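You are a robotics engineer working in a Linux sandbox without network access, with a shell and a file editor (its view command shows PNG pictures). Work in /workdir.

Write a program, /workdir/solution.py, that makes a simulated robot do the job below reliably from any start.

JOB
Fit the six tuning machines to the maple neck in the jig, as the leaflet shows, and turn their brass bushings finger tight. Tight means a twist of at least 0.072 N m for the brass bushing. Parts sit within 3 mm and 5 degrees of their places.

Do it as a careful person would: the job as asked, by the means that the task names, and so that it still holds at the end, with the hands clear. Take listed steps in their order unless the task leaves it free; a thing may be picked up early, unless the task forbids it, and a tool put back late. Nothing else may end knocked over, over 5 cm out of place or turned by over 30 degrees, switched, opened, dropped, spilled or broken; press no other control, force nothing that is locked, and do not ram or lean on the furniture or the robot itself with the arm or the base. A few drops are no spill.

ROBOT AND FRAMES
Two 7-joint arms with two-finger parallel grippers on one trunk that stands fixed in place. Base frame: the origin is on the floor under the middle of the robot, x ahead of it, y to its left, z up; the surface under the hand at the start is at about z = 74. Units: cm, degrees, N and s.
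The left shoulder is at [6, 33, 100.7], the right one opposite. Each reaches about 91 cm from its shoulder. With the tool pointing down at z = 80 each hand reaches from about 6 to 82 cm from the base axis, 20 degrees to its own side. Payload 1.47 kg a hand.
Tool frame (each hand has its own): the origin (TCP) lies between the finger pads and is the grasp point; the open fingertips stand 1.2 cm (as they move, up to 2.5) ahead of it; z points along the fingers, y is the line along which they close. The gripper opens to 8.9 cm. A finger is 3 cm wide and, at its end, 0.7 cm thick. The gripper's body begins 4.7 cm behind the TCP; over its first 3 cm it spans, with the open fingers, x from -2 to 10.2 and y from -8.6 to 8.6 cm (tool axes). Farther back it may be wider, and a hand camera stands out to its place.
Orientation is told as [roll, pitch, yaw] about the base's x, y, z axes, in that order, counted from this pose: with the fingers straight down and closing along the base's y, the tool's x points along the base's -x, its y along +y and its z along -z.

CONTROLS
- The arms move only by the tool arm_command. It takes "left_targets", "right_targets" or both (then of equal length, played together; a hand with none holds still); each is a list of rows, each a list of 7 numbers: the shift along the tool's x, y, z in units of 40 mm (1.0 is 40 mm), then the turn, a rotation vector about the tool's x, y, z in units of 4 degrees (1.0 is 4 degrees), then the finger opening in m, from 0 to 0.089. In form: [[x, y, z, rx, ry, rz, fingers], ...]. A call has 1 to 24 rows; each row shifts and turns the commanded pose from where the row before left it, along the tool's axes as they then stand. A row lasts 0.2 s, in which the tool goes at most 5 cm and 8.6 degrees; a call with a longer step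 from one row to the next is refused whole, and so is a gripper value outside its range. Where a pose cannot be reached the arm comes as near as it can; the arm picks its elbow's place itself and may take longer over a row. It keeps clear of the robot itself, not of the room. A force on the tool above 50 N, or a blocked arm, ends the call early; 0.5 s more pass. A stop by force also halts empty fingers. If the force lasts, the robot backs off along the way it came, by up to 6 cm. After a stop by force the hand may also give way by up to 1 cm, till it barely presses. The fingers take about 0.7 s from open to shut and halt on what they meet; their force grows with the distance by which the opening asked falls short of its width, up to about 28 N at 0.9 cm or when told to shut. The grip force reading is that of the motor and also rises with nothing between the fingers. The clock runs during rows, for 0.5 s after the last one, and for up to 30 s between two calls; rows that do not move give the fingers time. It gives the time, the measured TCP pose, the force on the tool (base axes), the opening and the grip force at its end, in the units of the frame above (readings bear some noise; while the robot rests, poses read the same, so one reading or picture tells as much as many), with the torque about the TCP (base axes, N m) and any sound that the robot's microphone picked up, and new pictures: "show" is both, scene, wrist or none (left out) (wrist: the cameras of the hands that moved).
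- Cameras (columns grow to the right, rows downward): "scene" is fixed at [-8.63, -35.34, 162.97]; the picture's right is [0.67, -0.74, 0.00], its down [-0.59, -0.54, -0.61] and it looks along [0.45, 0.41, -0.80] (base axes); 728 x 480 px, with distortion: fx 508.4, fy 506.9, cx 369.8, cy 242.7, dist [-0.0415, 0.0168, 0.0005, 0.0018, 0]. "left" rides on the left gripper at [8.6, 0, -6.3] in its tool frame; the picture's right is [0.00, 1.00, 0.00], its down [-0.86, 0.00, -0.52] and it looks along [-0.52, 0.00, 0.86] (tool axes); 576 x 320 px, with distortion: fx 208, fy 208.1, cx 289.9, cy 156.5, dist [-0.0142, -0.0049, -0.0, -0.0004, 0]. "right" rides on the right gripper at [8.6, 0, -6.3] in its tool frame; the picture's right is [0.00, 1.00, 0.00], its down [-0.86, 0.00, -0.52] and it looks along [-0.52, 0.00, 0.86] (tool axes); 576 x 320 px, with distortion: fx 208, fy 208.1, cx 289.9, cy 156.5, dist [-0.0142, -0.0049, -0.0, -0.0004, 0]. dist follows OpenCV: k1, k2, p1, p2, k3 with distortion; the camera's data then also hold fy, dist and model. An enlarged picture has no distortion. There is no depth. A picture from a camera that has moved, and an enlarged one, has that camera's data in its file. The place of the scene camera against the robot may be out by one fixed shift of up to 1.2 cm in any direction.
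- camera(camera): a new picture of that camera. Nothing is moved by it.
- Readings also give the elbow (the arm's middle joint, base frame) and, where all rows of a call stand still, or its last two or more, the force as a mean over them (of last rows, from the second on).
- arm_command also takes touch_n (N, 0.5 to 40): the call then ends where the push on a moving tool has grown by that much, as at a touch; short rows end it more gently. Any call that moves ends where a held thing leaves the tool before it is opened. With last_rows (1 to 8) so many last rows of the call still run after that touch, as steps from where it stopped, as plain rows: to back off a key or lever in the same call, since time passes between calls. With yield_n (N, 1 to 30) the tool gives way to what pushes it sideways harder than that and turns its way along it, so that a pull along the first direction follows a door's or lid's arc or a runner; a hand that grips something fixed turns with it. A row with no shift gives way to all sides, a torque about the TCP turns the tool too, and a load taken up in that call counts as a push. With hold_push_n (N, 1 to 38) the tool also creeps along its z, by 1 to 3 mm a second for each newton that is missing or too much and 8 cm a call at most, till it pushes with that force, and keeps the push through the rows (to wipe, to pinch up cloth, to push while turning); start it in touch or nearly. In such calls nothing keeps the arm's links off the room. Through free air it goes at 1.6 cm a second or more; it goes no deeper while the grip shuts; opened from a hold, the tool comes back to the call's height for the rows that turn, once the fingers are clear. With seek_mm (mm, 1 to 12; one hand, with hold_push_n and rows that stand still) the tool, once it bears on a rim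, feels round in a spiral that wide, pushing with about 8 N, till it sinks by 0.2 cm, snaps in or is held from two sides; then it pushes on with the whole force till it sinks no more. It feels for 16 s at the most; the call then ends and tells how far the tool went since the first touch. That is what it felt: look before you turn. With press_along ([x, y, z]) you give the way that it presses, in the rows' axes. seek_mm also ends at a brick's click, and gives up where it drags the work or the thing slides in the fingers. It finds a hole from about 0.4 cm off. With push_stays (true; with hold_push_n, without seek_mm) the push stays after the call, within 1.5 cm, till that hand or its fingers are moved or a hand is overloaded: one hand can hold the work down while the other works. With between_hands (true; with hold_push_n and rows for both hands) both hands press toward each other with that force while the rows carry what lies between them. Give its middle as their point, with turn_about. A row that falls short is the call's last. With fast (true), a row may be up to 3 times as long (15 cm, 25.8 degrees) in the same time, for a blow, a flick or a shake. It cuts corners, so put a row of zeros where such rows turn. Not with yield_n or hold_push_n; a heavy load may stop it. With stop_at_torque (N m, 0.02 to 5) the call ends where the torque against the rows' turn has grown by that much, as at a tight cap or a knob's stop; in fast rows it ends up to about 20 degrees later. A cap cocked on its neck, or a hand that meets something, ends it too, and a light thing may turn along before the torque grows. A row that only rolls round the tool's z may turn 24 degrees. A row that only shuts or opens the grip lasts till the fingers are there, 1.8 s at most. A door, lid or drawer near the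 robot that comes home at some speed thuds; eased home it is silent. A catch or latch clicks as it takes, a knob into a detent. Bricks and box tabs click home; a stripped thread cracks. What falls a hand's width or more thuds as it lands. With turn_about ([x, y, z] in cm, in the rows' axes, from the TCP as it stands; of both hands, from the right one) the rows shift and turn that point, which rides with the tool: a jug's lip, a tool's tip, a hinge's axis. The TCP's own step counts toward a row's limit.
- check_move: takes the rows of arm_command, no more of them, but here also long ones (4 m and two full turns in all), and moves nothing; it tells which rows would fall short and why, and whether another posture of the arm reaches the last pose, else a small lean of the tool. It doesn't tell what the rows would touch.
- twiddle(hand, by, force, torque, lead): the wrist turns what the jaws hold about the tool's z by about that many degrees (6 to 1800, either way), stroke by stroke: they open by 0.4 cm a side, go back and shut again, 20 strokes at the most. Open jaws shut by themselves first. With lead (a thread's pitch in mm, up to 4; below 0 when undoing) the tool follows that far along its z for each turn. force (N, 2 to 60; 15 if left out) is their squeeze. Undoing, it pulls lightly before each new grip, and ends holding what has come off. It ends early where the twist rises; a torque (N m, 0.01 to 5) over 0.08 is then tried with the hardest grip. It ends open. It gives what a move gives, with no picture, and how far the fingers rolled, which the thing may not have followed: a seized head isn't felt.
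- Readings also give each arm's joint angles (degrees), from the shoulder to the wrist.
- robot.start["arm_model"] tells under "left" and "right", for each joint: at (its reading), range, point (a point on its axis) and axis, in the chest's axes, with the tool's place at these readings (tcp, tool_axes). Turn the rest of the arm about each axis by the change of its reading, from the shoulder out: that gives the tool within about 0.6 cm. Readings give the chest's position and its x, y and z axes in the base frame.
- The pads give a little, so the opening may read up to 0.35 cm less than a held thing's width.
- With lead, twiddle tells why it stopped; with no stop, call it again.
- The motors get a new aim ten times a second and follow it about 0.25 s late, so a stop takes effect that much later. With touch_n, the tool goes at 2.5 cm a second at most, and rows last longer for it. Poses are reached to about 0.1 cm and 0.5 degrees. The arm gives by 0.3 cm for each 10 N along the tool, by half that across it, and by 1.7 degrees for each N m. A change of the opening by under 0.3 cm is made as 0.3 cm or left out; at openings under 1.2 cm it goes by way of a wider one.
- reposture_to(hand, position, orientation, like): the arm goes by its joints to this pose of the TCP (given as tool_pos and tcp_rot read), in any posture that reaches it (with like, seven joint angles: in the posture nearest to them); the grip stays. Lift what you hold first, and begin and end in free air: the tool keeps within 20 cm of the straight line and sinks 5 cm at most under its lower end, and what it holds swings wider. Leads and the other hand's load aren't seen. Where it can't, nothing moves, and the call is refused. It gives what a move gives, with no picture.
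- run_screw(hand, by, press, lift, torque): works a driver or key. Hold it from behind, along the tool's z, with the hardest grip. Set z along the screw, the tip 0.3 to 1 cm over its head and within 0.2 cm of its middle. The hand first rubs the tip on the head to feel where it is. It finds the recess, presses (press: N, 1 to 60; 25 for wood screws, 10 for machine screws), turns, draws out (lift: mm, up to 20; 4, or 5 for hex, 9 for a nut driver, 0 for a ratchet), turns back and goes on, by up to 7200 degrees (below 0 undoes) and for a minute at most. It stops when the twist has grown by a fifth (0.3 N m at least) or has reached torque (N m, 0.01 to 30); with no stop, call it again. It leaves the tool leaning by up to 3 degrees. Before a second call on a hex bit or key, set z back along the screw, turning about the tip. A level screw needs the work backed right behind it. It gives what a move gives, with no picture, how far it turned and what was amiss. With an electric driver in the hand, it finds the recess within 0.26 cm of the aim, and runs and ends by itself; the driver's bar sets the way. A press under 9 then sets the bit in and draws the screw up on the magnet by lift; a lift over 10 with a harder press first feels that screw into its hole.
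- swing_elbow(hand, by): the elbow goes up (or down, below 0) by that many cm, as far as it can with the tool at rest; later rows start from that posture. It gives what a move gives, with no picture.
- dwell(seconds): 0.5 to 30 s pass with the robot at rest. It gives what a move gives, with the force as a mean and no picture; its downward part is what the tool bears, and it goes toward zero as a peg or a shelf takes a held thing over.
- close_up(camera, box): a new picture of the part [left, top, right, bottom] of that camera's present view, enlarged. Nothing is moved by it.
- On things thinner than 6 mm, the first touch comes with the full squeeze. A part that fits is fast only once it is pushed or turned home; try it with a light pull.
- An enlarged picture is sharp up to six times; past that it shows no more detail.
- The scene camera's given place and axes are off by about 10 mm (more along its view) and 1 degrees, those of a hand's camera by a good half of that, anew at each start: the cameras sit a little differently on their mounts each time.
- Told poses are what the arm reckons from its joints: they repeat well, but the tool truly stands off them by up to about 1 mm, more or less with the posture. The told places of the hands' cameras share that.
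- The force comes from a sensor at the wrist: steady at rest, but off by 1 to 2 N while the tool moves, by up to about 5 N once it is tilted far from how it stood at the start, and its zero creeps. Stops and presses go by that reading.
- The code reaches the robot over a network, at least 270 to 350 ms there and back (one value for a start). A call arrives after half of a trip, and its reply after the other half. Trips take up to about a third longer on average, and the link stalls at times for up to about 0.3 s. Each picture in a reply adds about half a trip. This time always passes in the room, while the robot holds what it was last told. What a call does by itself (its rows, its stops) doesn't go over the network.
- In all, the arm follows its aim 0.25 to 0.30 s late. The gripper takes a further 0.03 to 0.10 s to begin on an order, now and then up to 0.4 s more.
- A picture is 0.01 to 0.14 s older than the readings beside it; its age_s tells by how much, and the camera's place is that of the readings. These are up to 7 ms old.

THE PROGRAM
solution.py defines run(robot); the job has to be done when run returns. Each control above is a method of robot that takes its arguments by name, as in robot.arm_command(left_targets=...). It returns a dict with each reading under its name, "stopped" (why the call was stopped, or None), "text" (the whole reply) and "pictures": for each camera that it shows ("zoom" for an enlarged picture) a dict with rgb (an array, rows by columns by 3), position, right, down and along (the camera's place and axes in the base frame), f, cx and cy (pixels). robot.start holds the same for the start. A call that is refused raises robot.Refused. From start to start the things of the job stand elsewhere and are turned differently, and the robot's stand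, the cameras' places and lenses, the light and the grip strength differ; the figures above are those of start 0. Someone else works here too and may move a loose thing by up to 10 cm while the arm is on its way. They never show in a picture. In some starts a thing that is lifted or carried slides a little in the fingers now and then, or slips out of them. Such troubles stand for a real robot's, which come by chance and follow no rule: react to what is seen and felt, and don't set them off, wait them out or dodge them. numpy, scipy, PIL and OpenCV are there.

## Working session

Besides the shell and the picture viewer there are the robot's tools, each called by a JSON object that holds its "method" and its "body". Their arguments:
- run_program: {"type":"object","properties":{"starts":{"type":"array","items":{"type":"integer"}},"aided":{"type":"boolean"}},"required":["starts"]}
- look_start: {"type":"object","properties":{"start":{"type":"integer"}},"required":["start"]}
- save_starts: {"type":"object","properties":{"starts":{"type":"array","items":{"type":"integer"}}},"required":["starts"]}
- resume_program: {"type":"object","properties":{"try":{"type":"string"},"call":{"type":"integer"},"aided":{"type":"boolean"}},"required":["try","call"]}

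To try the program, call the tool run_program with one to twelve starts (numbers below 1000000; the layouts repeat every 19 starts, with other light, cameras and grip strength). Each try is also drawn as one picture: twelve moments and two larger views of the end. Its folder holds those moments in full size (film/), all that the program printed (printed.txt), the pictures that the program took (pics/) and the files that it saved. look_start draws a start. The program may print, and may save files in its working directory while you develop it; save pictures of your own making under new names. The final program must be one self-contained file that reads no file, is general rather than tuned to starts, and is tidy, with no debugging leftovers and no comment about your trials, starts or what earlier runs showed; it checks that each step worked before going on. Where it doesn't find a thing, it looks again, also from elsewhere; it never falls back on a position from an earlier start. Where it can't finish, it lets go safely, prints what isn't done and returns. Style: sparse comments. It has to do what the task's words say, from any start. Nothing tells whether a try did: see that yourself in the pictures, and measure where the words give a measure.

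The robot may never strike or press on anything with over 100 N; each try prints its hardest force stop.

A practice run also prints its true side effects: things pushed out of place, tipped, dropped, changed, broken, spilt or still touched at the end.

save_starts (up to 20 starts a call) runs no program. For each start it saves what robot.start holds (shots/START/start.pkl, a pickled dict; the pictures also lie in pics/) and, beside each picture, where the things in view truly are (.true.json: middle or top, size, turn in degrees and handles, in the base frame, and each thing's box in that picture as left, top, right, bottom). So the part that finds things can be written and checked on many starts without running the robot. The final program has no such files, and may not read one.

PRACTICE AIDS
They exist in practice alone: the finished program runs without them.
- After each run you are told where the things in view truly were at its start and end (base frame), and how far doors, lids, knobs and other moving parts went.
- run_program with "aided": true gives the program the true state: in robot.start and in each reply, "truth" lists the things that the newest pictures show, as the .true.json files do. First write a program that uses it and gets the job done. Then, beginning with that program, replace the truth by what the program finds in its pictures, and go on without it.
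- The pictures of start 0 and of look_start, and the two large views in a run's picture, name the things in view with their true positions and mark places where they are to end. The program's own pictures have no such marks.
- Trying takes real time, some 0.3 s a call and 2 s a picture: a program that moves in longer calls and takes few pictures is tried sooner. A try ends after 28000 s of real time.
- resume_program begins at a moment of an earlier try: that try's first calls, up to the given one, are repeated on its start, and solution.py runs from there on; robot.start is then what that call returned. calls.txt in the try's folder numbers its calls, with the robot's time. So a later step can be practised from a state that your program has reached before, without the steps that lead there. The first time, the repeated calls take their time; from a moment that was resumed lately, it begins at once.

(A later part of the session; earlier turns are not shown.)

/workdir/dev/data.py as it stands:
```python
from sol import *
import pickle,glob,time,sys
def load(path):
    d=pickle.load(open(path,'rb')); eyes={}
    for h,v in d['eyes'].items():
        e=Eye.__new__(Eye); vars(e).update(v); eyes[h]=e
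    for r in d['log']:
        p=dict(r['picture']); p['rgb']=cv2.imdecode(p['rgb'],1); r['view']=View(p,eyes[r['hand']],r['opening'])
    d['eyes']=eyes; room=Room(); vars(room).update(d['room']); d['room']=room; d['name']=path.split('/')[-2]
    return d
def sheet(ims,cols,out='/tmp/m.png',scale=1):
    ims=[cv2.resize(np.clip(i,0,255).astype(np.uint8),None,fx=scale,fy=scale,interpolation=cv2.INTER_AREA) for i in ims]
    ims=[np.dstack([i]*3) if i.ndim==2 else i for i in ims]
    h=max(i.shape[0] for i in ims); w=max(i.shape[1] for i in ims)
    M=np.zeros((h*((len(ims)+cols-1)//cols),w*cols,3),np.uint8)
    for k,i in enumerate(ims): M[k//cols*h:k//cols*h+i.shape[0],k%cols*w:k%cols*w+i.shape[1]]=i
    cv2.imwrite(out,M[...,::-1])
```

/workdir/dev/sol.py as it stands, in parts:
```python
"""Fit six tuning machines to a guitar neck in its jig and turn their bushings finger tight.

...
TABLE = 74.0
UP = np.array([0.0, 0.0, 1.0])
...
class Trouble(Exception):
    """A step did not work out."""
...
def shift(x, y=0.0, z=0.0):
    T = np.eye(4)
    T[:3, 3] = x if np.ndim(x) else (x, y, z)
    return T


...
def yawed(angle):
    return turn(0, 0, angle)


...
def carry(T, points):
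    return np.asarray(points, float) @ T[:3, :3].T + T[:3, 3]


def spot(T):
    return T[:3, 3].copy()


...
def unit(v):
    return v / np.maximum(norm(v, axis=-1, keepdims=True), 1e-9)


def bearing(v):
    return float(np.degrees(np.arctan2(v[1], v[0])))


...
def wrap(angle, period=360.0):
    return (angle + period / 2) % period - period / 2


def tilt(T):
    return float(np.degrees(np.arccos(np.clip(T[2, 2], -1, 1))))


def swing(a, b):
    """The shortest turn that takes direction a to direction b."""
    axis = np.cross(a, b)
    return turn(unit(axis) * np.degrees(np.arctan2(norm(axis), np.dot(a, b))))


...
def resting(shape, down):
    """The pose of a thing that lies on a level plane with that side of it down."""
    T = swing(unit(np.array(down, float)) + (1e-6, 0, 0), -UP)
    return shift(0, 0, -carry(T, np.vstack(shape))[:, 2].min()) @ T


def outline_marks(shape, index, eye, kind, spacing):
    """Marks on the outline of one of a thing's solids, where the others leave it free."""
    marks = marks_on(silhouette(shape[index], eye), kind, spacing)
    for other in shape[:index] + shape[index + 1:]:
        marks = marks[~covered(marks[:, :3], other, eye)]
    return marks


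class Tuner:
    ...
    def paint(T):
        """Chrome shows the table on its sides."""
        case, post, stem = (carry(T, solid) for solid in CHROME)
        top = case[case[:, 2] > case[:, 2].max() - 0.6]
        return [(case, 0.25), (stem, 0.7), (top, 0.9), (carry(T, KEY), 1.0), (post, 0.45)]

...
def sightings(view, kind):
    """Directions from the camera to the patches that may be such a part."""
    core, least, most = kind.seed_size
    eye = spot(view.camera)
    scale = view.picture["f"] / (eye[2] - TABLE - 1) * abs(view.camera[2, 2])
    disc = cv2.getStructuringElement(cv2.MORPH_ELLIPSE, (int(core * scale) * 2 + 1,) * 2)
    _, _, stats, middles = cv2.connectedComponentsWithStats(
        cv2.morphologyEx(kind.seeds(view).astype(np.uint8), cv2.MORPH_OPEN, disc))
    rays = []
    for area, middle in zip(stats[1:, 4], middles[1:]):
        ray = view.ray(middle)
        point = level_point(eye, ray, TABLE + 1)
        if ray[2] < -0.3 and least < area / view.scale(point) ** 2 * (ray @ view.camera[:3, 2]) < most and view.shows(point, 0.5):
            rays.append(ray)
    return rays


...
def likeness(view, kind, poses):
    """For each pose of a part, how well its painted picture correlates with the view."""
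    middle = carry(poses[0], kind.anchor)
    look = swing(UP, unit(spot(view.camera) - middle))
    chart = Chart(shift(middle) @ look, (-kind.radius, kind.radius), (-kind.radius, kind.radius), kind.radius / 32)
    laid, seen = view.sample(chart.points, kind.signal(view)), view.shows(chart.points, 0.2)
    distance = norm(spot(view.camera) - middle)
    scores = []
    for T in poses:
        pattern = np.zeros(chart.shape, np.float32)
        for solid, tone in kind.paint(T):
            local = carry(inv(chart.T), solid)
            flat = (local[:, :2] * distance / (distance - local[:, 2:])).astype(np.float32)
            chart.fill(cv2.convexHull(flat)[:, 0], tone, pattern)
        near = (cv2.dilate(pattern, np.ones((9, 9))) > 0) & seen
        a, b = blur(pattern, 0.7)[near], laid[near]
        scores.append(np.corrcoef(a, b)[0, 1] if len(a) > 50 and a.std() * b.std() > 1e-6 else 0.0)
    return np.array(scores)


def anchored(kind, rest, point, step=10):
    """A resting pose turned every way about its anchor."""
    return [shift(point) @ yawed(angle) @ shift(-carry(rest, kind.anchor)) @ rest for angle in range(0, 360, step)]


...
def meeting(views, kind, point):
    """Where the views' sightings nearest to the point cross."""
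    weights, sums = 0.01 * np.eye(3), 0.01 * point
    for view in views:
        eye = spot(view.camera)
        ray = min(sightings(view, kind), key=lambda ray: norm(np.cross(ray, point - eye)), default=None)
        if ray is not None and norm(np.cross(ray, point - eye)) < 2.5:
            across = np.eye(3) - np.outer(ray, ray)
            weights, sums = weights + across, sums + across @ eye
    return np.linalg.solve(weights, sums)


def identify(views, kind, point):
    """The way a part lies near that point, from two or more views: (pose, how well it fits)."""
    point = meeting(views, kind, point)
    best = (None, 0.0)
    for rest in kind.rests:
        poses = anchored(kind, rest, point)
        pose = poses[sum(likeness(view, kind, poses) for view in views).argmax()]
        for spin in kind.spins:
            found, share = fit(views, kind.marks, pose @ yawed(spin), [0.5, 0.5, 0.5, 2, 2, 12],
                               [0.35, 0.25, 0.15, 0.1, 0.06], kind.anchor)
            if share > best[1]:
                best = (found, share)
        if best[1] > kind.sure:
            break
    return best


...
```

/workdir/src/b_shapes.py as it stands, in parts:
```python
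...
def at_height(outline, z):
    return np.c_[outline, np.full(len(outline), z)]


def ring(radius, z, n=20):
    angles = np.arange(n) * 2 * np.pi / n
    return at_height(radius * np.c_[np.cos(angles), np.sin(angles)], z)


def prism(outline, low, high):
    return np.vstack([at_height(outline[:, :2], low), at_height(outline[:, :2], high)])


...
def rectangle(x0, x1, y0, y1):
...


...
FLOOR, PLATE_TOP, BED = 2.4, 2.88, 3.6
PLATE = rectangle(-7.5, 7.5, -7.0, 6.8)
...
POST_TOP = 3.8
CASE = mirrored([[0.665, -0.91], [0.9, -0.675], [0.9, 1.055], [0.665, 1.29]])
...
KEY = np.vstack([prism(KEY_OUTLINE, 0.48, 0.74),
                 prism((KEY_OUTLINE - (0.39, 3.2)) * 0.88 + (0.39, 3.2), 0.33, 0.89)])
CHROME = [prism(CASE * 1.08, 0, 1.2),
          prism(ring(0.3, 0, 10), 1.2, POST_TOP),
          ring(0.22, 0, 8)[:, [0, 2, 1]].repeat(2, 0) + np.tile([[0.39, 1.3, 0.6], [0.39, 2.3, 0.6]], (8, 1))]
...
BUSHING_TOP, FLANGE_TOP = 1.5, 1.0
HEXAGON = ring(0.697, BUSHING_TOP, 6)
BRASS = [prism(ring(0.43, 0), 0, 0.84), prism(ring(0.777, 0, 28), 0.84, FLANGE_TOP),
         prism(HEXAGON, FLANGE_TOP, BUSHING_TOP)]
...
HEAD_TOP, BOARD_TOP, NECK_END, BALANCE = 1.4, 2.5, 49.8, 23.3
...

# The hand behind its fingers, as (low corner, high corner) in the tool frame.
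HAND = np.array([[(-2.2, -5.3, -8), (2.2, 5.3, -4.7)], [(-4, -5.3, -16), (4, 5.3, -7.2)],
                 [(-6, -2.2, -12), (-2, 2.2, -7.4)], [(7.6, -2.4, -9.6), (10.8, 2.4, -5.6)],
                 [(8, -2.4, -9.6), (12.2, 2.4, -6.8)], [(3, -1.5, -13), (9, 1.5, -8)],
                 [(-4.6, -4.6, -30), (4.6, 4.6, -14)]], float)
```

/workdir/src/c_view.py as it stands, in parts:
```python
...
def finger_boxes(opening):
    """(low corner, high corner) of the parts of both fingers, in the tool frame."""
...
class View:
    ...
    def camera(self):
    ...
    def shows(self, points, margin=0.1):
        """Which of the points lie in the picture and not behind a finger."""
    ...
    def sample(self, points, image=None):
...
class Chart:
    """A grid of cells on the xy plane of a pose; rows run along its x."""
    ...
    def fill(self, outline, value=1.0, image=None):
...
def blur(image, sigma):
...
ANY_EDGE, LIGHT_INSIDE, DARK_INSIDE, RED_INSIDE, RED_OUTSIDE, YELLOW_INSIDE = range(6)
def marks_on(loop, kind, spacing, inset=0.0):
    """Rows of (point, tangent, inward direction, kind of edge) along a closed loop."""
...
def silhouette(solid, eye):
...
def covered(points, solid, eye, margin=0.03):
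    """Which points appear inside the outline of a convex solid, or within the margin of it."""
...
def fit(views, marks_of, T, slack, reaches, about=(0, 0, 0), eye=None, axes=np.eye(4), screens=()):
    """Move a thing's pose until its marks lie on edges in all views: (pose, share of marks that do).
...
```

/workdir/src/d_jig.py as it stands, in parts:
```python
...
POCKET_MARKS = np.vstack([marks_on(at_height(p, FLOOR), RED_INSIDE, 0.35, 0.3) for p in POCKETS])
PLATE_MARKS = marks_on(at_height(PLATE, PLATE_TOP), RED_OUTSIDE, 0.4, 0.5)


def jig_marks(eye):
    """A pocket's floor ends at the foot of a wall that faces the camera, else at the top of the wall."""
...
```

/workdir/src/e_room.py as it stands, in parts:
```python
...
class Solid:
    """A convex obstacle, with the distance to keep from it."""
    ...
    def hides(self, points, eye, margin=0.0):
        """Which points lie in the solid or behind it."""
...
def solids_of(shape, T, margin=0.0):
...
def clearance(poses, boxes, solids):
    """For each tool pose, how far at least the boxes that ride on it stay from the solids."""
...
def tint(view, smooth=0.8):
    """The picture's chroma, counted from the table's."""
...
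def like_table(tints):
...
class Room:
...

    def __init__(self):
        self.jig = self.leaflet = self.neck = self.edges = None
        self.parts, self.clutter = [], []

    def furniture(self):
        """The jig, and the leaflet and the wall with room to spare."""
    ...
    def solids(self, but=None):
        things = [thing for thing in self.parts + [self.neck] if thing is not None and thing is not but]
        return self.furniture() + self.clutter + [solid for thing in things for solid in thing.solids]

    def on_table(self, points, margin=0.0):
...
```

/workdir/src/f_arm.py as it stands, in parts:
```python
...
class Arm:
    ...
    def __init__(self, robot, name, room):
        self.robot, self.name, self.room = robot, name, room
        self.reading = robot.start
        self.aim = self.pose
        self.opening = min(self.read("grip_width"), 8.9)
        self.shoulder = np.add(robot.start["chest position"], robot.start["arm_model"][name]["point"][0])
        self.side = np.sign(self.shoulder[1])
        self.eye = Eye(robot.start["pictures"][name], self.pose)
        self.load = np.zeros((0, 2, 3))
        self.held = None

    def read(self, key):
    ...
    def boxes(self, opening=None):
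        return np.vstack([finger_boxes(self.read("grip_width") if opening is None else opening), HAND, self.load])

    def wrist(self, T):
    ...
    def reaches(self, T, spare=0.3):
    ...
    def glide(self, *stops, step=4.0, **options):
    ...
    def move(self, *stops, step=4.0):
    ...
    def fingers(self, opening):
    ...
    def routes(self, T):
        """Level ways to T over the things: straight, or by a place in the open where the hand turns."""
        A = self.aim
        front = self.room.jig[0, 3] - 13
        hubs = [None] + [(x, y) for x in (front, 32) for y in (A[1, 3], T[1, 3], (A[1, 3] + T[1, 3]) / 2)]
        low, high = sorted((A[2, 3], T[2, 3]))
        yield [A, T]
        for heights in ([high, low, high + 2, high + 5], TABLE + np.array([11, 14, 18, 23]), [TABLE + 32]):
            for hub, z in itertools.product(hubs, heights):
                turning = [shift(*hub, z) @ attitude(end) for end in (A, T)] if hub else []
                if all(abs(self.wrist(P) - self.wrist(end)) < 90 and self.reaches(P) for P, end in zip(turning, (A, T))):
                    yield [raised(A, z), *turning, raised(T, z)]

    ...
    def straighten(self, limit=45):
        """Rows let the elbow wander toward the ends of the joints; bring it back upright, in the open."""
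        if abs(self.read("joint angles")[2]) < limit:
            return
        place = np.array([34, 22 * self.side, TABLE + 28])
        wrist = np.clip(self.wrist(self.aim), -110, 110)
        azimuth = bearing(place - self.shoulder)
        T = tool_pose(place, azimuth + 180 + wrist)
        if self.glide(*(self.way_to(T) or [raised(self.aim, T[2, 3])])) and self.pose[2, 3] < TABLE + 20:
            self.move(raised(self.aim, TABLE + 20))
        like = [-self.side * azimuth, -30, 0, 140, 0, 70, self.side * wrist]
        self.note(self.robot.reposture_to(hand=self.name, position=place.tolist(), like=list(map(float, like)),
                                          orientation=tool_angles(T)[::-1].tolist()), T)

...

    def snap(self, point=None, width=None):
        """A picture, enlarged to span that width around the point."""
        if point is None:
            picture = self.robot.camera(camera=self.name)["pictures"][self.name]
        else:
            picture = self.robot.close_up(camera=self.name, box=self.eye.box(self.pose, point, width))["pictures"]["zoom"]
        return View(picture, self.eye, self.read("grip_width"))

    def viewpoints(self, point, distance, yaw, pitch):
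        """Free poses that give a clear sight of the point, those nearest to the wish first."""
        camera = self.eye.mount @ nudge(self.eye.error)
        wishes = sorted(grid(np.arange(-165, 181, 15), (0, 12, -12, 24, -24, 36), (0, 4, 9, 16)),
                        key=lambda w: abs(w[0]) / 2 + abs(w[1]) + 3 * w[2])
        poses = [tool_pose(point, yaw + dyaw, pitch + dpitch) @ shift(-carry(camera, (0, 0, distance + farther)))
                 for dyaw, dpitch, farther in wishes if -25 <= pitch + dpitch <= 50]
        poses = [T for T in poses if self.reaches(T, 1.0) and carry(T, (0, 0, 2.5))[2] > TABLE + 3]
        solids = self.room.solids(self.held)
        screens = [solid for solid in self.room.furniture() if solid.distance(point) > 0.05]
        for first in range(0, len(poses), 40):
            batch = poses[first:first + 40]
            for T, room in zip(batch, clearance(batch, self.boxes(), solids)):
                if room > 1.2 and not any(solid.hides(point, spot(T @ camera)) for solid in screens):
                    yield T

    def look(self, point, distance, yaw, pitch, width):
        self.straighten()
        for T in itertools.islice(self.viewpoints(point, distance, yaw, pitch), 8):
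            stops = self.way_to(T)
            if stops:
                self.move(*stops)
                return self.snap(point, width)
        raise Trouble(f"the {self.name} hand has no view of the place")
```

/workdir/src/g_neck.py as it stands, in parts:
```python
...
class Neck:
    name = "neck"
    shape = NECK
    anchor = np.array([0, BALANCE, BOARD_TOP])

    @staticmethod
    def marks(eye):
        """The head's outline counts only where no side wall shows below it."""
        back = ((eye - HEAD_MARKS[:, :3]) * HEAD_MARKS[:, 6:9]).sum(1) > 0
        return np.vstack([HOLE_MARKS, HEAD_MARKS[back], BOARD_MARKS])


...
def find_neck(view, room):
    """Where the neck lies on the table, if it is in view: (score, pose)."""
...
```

View /tmp/m.png

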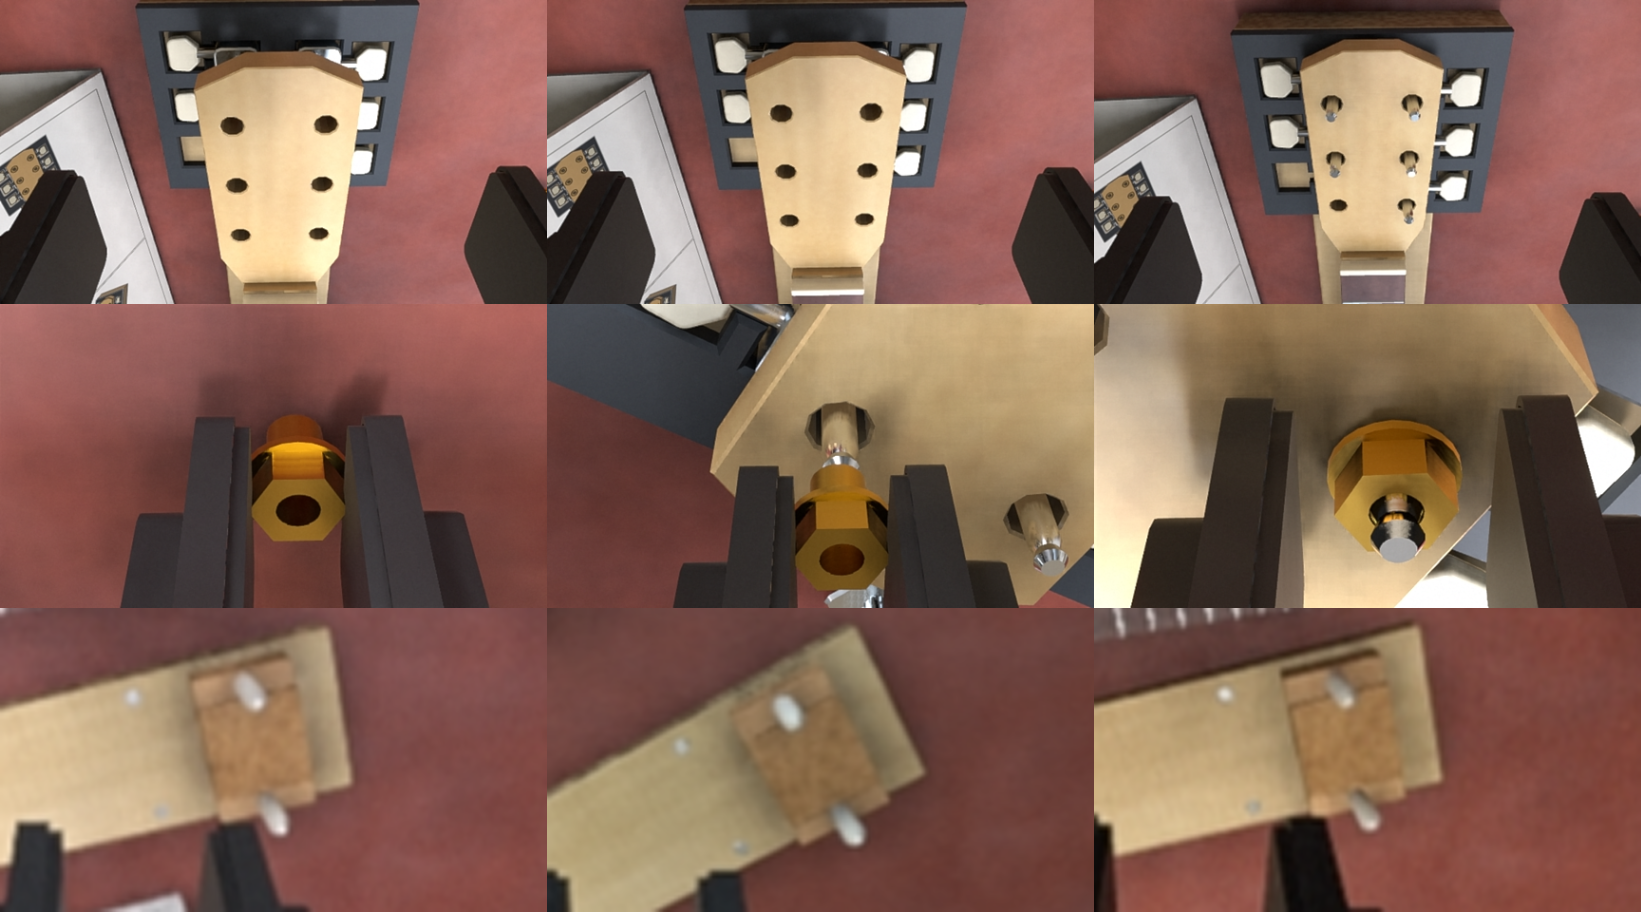

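```bash
cd /workdir && python - <<'E'
def sub(path, old, new, n=1):
    s=open(path).read(); assert old in s,(path,old); open(path,'w').write(s.replace(old,new,n))

# jig: the long board gives the heading
sub('src/d_jig.py','''PLATE_MARKS = marks_on(at_height(PLATE, PLATE_TOP), RED_OUTSIDE, 0.4, 0.5)
''','''PLATE_MARKS = marks_on(at_height(PLATE, PLATE_TOP), RED_OUTSIDE, 0.4, 0.5)
PLANK_MARKS = marks_on(at_height(rectangle(-4.6, 4.6, 10, 39), 1.2), LIGHT_INSIDE, 0.8)
PLANK_MARKS = PLANK_MARKS[abs(PLANK_MARKS[:, 0]) > 4.59]
''')
# room
sub('src/e_room.py','''    def __init__(self):
        self.jig = self.leaflet = self.neck = self.edges = None
        self.parts, self.clutter = [], []
''','''    def __init__(self):
        self.jig = self.leaflet = self.neck = self.edges = None
        self.parts, self.clutter, self.columns = [], [], []
''')
sub('src/e_room.py','''        return self.furniture() + self.clutter + [solid for thing in things for solid in thing.solids]
''','''        return self.furniture() + self.columns + self.clutter + [solid for thing in things for solid in thing.solids]

    def table(self):
        return solids_of([prism(rectangle(-200, 200, -200, 200), -5, 0)], self.jig)
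''')
# arm
sub('src/f_arm.py','''        self.load = np.zeros((0, 2, 3))
        self.held = None
''','''        self.held = self.grip = self.jig = None
        room.columns += solids_of([prism(ring(8, 0, 8), -50, 8)], shift(self.shoulder))
''')
sub('src/f_arm.py','''        return np.vstack([finger_boxes(self.read("grip_width") if opening is None else opening), HAND, self.load])
''','''        """The hand and what it holds, in the tool frame."""
        load = [carry(self.grip, solid) for solid in self.held.kind.shape] if self.held else []
        return np.array([*finger_boxes(self.read("grip_width") if opening is None else opening), *HAND,
                         *([solid.min(0), solid.max(0)] for solid in load)])
''')
sub('src/f_arm.py','''        hubs = [None] + [(x, y) for x in (front, 32) for y in (A[1, 3], T[1, 3], (A[1, 3] + T[1, 3]) / 2)]
''','''        hubs = [None] + [(x, y) for x in (front, 32) for y in (A[1, 3], T[1, 3], (A[1, 3] + T[1, 3]) / 2)]
        hubs += [(x, 0) for x in (38, 32, 28, 25)]
''')
sub('src/f_arm.py','''        if abs(self.read("joint angles")[2]) < limit:
            return''','''        if abs(self.read("joint angles")[2]) < limit or self.held:
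            return''')
sub('src/f_arm.py','def viewpoints(self, point, distance, yaw, pitch):','def viewpoints(self, point, distance, yaw, pitch, aside):')
sub('src/f_arm.py','shift(-carry(camera, (0, 0, distance + farther)))','shift(-carry(camera, (aside, 0, distance + farther)))')
sub('src/f_arm.py','def look(self, point, distance, yaw, pitch, width):','def look(self, point, distance, yaw, pitch, width, aside=0):')
sub('src/f_arm.py','self.viewpoints(point, distance, yaw, pitch), 8)','self.viewpoints(point, distance, yaw, pitch, aside), 8)')
sub('src/f_arm.py','''    def snap(self''','''    def fits(self, T, opening, solids, room=0.25):
        """Whether the open hand can come straight down to this pose."""
        poses = [shift(0, 0, z) @ T for z in (0, 2, 4, 6)]
        boxes = np.vstack([finger_boxes(opening), HAND])
        return all(self.reaches(P) for P in poses[::3]) and clearance(poses, boxes, solids).min() > room

    def feel(self, T, force, step):
        """Move toward T; returns whether the hand touched something on the way."""
        stopped = self.glide(T, step=step, touch_n=force)
        if stopped and "force" not in stopped:
            raise Trouble(f"the {self.name} arm stopped ({stopped})")
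        return bool(stopped)

    def rise(self, height):
        self.move(shift(0, 0, height) @ self.aim, step=2.0)

    def release(self, opening):
        """Let go; the part is taken to stay where it was held."""
        part, self.held = self.held, None
        if part:
            part.put(self.pose @ self.grip)
        self.fingers(opening)

    def snap(self''')
E
cat > src/g_parts.py <<'E'
# ---------------------------------------------------------------- the small parts

def resting(shape, down):
    """The pose of a thing that lies on a level plane with that side of it down."""
    T = swing(unit(np.array(down, float)) + (1e-6, 0, 0), -UP)
    return shift(0, 0, -foot(shape, T)) @ T


def foot(shape, T):
    return carry(T, np.vstack(shape))[:, 2].min()


def outline_marks(shape, index, eye, kind, spacing):
    """Marks on the outline of one of a thing's solids, where the others leave it free."""
    marks = marks_on(silhouette(shape[index], eye), kind, spacing)
    for other in shape[:index] + shape[index + 1:]:
        marks = marks[~covered(marks[:, :3], other, eye)]
    return marks


class Tuner:
    name = "tuning machine"
    shape = [KEY] + CHROME
    anchor, middle, handle = KEY.mean(0), np.array([0.2, 1.3, 1.2]), np.array([0, 0, 2.95])
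    radius, seed_size, spins = 5.2, (0.42, 1.2, 5.5), (0,)
    opening, widths = 1.8, (0.4, 0.75)
    sides = [(1, 0, 0), (-1, 0, 0), (0, -1, 0), (0, -1, 0.25), (1, -0.2, 0.27), (-1, 0.15, 0.27), (0, 0.8, 0.8)]
    rests = [np.eye(4)] + [resting([KEY] + CHROME, side) for side in sides]

    @staticmethod
    def signal(view):
        return np.clip(tint(view)[..., 0], 0, 0.5)

    @staticmethod
    def seeds(view):
        tints, light = tint(view), blur(view.rgb[..., 1], 1.0)
        table = np.median(light[like_table(tints)]) if like_table(tints).any() else 60
        return (tints[..., 0] > 0.3) & (tints[..., 1] < 0.15) & (light > 1.1 * table)

    @staticmethod
    def paint(T):
        """Chrome shows the table on its sides."""
        case, post, stem = (carry(T, solid) for solid in CHROME)
        top = case[case[:, 2] > case[:, 2].max() - 0.6]
        return [(case, 0.25), (stem, 0.7), (top, 0.9), (carry(T, KEY), 1.0), (post, 0.45)]

    @staticmethod
    def marks(eye):
        marks = [outline_marks(Tuner.shape, 0, eye, LIGHT_INSIDE, 0.16)]
        if eye[2] > POST_TOP + 3:
            face = marks_on(at_height(CASE, 1.2), ANY_EDGE, 0.25, 0.08)
            marks += [face[~covered(face[:, :3], CHROME[1], eye, 0.15)], marks_on(ring(0.205, POST_TOP), ANY_EDGE, 0.08)]
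        else:
            marks += [outline_marks(Tuner.shape, k, eye, ANY_EDGE, 0.25) for k in (1, 2)]
        return np.vstack(marks)


class Bushing:
    name = "bushing"
    shape = BRASS
    anchor = middle = handle = np.array([0, 0, 0.92])
    radius, seed_size, spins = 1.5, (0.3, 0.7, 3.8), (0, 20, 40)
    opening, widths = 2.3, (1.05, 1.65)
    rests = [resting(BRASS, side) for side in ((0, 0, -1), (0, 0, 1), (0, -1, -0.35), (0, -1, 0.35))]

    @staticmethod
    def signal(view):
        return np.clip(tint(view)[..., 1], 0.2, 0.7)

    @staticmethod
    def seeds(view):
        return ndimage.binary_fill_holes(tint(view)[..., 1] > 0.47)

    @staticmethod
    def paint(T):
        return [(carry(T, solid), 1.0) for solid in BRASS]

    @staticmethod
    def marks(eye):
        marks = [outline_marks(BRASS, k, eye, YELLOW_INSIDE, 0.09) for k in range(3)]
        rise = unit(eye)[2]
        if abs(rise) > 0.35:
            marks.append(marks_on(ring(0.31, BUSHING_TOP if rise > 0 else 0), ANY_EDGE, 0.08))
            marks.append(marks_on(HEXAGON if rise > 0 else ring(0.43, 0), ANY_EDGE, 0.12, 0.06 if rise > 0 else 0))
        return np.vstack(marks)


class Part:
    """A loose thing at a known pose; place is the number of its post once it is fitted."""

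    def __init__(self, kind, pose, score=0.0):
        self.kind, self.score, self.place, self.failures = kind, score, None, 0
        self.put(pose)

    def put(self, pose):
        self.pose, self.solids = pose, solids_of(self.kind.shape, pose)
        self.anchor, self.middle = carry(pose, self.kind.anchor), carry(pose, self.kind.middle)


def sightings(view, kind):
    """Directions from the camera to the patches that may be such a part."""
    core, least, most = kind.seed_size
    eye = spot(view.camera)
    scale = view.picture["f"] / (eye[2] - TABLE - 1) * abs(view.camera[2, 2])
    disc = cv2.getStructuringElement(cv2.MORPH_ELLIPSE, (int(core * scale) * 2 + 1,) * 2)
    _, _, stats, middles = cv2.connectedComponentsWithStats(
        cv2.morphologyEx(kind.seeds(view).astype(np.uint8), cv2.MORPH_OPEN, disc))
    rays = []
    for area, middle in zip(stats[1:, 4], middles[1:]):
        ray = view.ray(middle)
        point = level_point(eye, ray, TABLE + 1)
        size = area / view.scale(point) ** 2 * (ray @ view.camera[:3, 2])
        if ray[2] < -0.3 and least < size < most and view.shows(point, 0.5):
            rays.append(ray)
    return rays


def level_point(eye, ray, z):
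    return eye + ray * (z - eye[2]) / ray[2]


def likeness(view, kind, poses):
    """For each pose of a part, how well its painted picture correlates with the view."""
    middle = carry(poses[0], kind.anchor)
    look = swing(UP, unit(spot(view.camera) - middle))
    chart = Chart(shift(middle) @ look, (-kind.radius, kind.radius), (-kind.radius, kind.radius), kind.radius / 32)
    laid, seen = view.sample(chart.points, kind.signal(view)), view.shows(chart.points, 0.2)
    distance = norm(spot(view.camera) - middle)
    scores = []
    for T in poses:
        pattern = np.zeros(chart.shape, np.float32)
        for solid, tone in kind.paint(T):
            local = carry(inv(chart.T), solid)
            flat = (local[:, :2] * distance / (distance - local[:, 2:])).astype(np.float32)
            chart.fill(cv2.convexHull(flat)[:, 0], tone, pattern)
        near = (cv2.dilate(pattern, np.ones((9, 9))) > 0) & seen
        a, b = blur(pattern, 0.7)[near], laid[near]
        scores.append(np.corrcoef(a, b)[0, 1] if len(a) > 50 and a.std() * b.std() > 1e-6 else 0.0)
    return np.array(scores)


def anchored(kind, rest, point, step=10):
    """A resting pose turned every way about its anchor."""
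    return [shift(point) @ yawed(angle) @ shift(-carry(rest, kind.anchor)) @ rest for angle in range(0, 360, step)]


def spot_parts(view, kind, room):
    """Parts that a view shows wholly, taken to stand upright on the table."""
    eye, parts = spot(view.camera), []
    screens = room.furniture() + room.neck.solids
    for ray in sightings(view, kind):
        point = level_point(eye, ray, room.jig[2, 3] + kind.anchor[2])
        if room.on_table(point, 0.5) and not any(solid.hides(point, eye, 0.3 - solid.margin) for solid in screens):
            poses = anchored(kind, kind.rests[0], point, 10 if kind is Tuner else 360)
            scores = likeness(view, kind, poses)
            pose = poses[scores.argmax()]
            parts.append(Part(kind, pose, scores.max() * view.shows(carry(pose, np.vstack(kind.shape)), 0.3).mean()))
    kept = []
    for part in sorted(parts, key=lambda part: -part.score):
        if part.score > 0.45 and not any(overlap(part, other) for other in kept):
            kept.append(part)
    return kept


def overlap(a, b):
    return min(solid.distance(p.anchor) for p, q in ((a, b), (b, a)) for solid in q.solids) < 0.5


def meeting(views, kind, point):
    """Where the views' sightings nearest to the point cross."""
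    weights, sums = 0.01 * np.eye(3), 0.01 * point
    for view in views:
        eye = spot(view.camera)
        ray = min(sightings(view, kind), key=lambda ray: norm(np.cross(ray, point - eye)), default=None)
        if ray is not None and norm(np.cross(ray, point - eye)) < 2.5:
            across = np.eye(3) - np.outer(ray, ray)
            weights, sums = weights + across, sums + across @ eye
    return np.linalg.solve(weights, sums)


def identify(views, kind, point):
    """The way a part lies near that point, from two or more views: (pose, how well it fits)."""
    best = (None, 0.0)
    for rest, start in itertools.product(kind.rests, (meeting(views, kind, point), point)):
        poses = anchored(kind, rest, start)
        pose = poses[sum(likeness(view, kind, poses) for view in views).argmax()]
        for spin in kind.spins:
            found, share = fit(views, kind.marks, pose @ yawed(spin), [0.5, 0.5, 0.5, 4, 4, 12],
                               [0.35, 0.25, 0.15, 0.1, 0.06], kind.anchor)
            if share > best[1]:
                best = (found, share)
        if best[1] > 0.87:
            break
    return best


def settled(kind, T, floor):
    """The pose levelled and set on the table or the peg board, where it is near to that."""
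    if min(tilt(T), 180 - tilt(T)) < 6:
        pivot = shift(carry(T, kind.middle))
        T = pivot @ swing(T[:3, 2], np.sign(T[2, 2]) * UP) @ inv(pivot) @ T
    height = foot(kind.shape, T) - floor
    return shift(0, 0, next((level - height for level in (0, PEG_BOARD) if abs(level - height) < 0.45), 0)) @ T


def peg_boards(view, room):
    """Patches of bare wood on the table, as obstacles."""
    near, far, right, left = room.edges
    chart = Chart(room.jig @ shift(0, 0, PEG_BOARD), (near + 0.5, far - 1), (right + 1, left - 1), 0.4)
    tints = view.sample(chart.points, tint(view))
    wood = view.shows(chart.points, 1.0) & (tints[..., 0] > 0.22) & (tints[..., 1] > 0.15)
    for solid in room.furniture() + room.neck.solids:
        wood &= ~solid.hides(chart.points, spot(view.camera), 1.0)
    labels, count = ndimage.label(ndimage.binary_opening(wood, np.ones((7, 7))))
    return [Solid(prism(chart.points[labels == k], room.jig[2, 3] - 1, room.jig[2, 3] + PEG_BOARD - 0.3))
            for k in range(1, count + 1)]


E
python - <<'E'
def sub(path, old, new, n=1):
    s=open(path).read(); assert old in s,(path,old); open(path,'w').write(s.replace(old,new,n))
sub('/workdir/src/b_shapes.py','''

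# The hand behind''','''
PEG_BOARD = 1.0

# The hand behind''')
sub('/workdir/src/g_neck.py','''    anchor = np.array([0, BALANCE, BOARD_TOP])
''','''    anchor = middle = np.array([0, BALANCE, BOARD_TOP])
    opening, widths = 6.4, (4.3, 5.1)
''')
E
dev/build.sh; cat > dev/t6.py <<'E'
from data import *
from t4 import truth_pose
for p in sorted(glob.glob('/workdir/runs/01[346]*/data.pkl')):
    d=load(p); room=d['room']; n=[t for t in d['truth'] if t['name'][0]=='m']
    if not n: continue
    n=n[0]; N=shift(n['centre'][0],n['centre'][1],74)@yawed(n['yaw']+90)@shift(0,-21.45,0)
    cal=[r['view'] for r in d['log'] if r['tag']=='cal']; wide=[v for v in cal if v.picture['f']<260]
    out=[]; t0=time.time()
    for v in wide+[r['view'] for r in d['log'] if r['tag']=='neck'][:1]:
        s,T=find_neck(v,room); out.append('%.2f %s %.0f'%(s,(carry(T,Neck.anchor)-carry(N,Neck.anchor))[:2].round(1),wrap(bearing(T[:3,0])-bearing(N[:3,0]))))
        if v is wide[0]: T0=T
    t1=time.time()-t0
    nv=[r['view'] for r in d['log'] if r['tag']=='neck']
    T1,s1=fit(wide[:1],Neck.marks,T0,[1,1,0.05,0.05,0.05,3],[1.2,0.8,0.5,0.3],Neck.anchor,screens=room.furniture())
    T2,s2=fit(nv[1::2],Neck.marks,T1,[1,1,0.1,0.2,0.5,3],[0.8,0.5,0.3,0.15,0.1],Neck.anchor,screens=room.furniture())
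    f=lambda T:'%s %.1f'%((carry(T,Neck.anchor)-carry(N,Neck.anchor)).round(2),wrap(bearing(T[:3,0])-bearing(N[:3,0])))
    print(d['name'],*out,'%.1fs'%t1,'| %.2f'%s1,f(T1),'| %.2f'%s2,f(T2),sep='  ')
E
cd dev; python t6.py
```

```text
Traceback (most recent call last):
  File "/workdir/dev/t6.py", line 14, in <module>
    T1,s1=fit(wide[:1],Neck.marks,T0,[1,1,0.05,0.05,0.05,3],[1.2,0.8,0.5,0.3],Neck.anchor,screens=room.furniture())
                                  ^^
NameError: name 'T0' is not defined. Did you mean: 't0'?
```

```bash
cd /workdir/dev && sed -i "s/wide=\[v for v in cal if v.picture\['f'\]<260\]/wide=[v for v in cal if v.picture['f']<260]\n    if not wide or 'neck' not in [r['tag'] for r in d['log']]: continue/" t6.py && python t6.py
```

```text
013_start1  0.87 [-0.1  1.2] 1  0.71 [-0.6 -0.8] 1  0.75 [-0.6  0.7] 1  3.9s  | 0.97  [0.09 0.04 0.13] 0.5  | 0.80  [0.08 0.01 0.34] 0.1
013_start18  0.86 [-0.  -0.2] 1  0.71 [-0.5 -0.7] 1  0.84 [-0.  -0.7] 1  3.7s  | 0.97  [ 0.05 -0.    0.07] 0.5  | 0.94  [0.02 0.07 0.08] 0.2
014_start0  0.91 [-0.1  1.2] -1  0.73 [ 0.4 -0.3] -1  0.71 [-0.1  0.7] -1  3.8s  | 0.96  [-0.18  0.28  0.14] -0.3  | 0.86  [-0.1   0.06  0.1 ] 0.2
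014_start17  0.80 [0.4 1.4] -1  0.61 [ 0.4 -0.6] -1  0.79 [-0.1  0.4] -1  3.8s  | 0.97  [-0.04  0.27  0.14] -0.2  | 0.89  [-0.04 -0.04  0.16] 0.2
014_start18  0.84 [ 0.  -0.2] 1  0.72 [-0.5 -0.7] 1  0.82 [ 0.  -0.7] 1  3.7s  | 0.99  [-0.09  0.08  0.12] 0.1  | 0.94  [0.03 0.08 0.11] 0.2
014_start2  0.88 [-0.1  1.2] -0  0.84 [-0.1 -0.8] -0  0.79 [-0.1  0.2] -0  3.7s  | 0.97  [-0.25  0.16  0.11] -0.8  | 0.85  [ 0.05  0.02 -0.02] -0.3
014_start3  0.86 [-0.1 -0.6] 1  0.63 [-14.2 -72.1] -175  0.74 [-0.1 -0.1] 1  3.7s  | 0.97  [ 0.02 -0.07  0.08] 0.5  | 0.92  [-0.01 -0.05  0.19] 0.3
016_start100  0.81 [0.3 1.2] -0  0.68 [-0.7 -0.3] -0  0.78 [-0.2  1.2] -0  3.8s  | 0.97  [0.16 0.22 0.13] 0.3  | 0.64  [-0.02  0.13  0.16] -0.4
016_start101  0.77 [ 0.2 -1. ] 2  0.61 [-13.1 -68. ] -170  0.70 [ 0.1 -0.4] -2  3.8s  | 1.00  [ 0.1  -0.18  0.09] 0.8  | 0.98  [-0.03  0.05  0.14] 0.4
016_start102  0.87 [-0.  -0.2] 1  0.66 [0.5 0.2] 1  0.71 [-0.   0.3] 1  3.8s  | 0.97  [-0.16  0.09  0.12] 0.2  | 0.91  [-0.03  0.15 -0.02] 0.5
016_start103  0.83 [0.2 0.6] -0  0.68 [-0.3 -0.9] -0  0.69 [0.2 0.6] -0  3.6s  | 0.97  [ 0.07 -0.18 -0.01] 0.0  | 0.77  [ 0.01 -0.01  0.21] -0.0
016_start104  0.76 [-0.1  1.4] 2  0.68 [-0.1 -0.1] 2  0.73 [-0.6  0.4] 2  3.5s  | 0.97  [-0.2   0.32  0.09] 0.2  | 0.91  [-0.2   0.04  0.12] 0.4
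016_start105  0.87 [-0.2  0.9] 1  0.64 [-10.1 -59.7] 1  0.80 [-0.2  0.4] 1  3.5s  | 0.97  [-0.13  0.14  0.06] 0.0  | 1.00  [-0.05 -0.02 -0.07] -0.0
016_start106  0.80 [0.  1.3] 2  0.66 [-12.7 -69.6] 10  0.81 [0.2 0.3] -2  3.5s  | 0.97  [-0.06  0.27  0.09] 0.1  | 0.91  [ 0.    0.05 -0.04] 0.3
016_start107  0.87 [-0.4  0.8] -1  0.62 [-10.  -62.6] -5  0.86 [-0.4  0.3] -1  3.7s  | 0.97  [-0.38  0.13  0.08] -0.5  | 0.76  [-0.13 -0.1  -0.05] 0.2
016_start109  0.80 [-0.4  1.2] -0  0.62 [ 0.6 -0.3] -0  0.77 [0.1 0.2] -0  3.6s  | 0.97  [-0.3   0.37  0.09] -1.4  | 0.29  [-0.41 -0.11  0.22] -0.8
016_start110  0.87 [-0.3  1.1] 0  0.68 [-0.3 -0.4] 0  0.81 [-0.3  0.6] 0  3.7s  | 0.98  [-0.15  0.12  0.09] -0.7  | 0.82  [-0.07  0.04  0.13] -0.3
016_start111  0.80 [-0.2  1.3] 1  0.73 [-0.7 -0.7] 1  0.78 [-0.2  0.8] 1  3.7s  | 0.97  [0.05 0.24 0.12] 0.3  | 0.88  [-0.02  0.06  0.02] -0.1
016_start99  0.83 [0.5 0.9] -1  0.68 [ 0.5 -0.6] -1  0.82 [0.  0.4] -1  3.7s  | 0.97  [0.14 0.   0.13] 0.6  | 0.69  [-0.01 -0.14  0.13] 0.1
```

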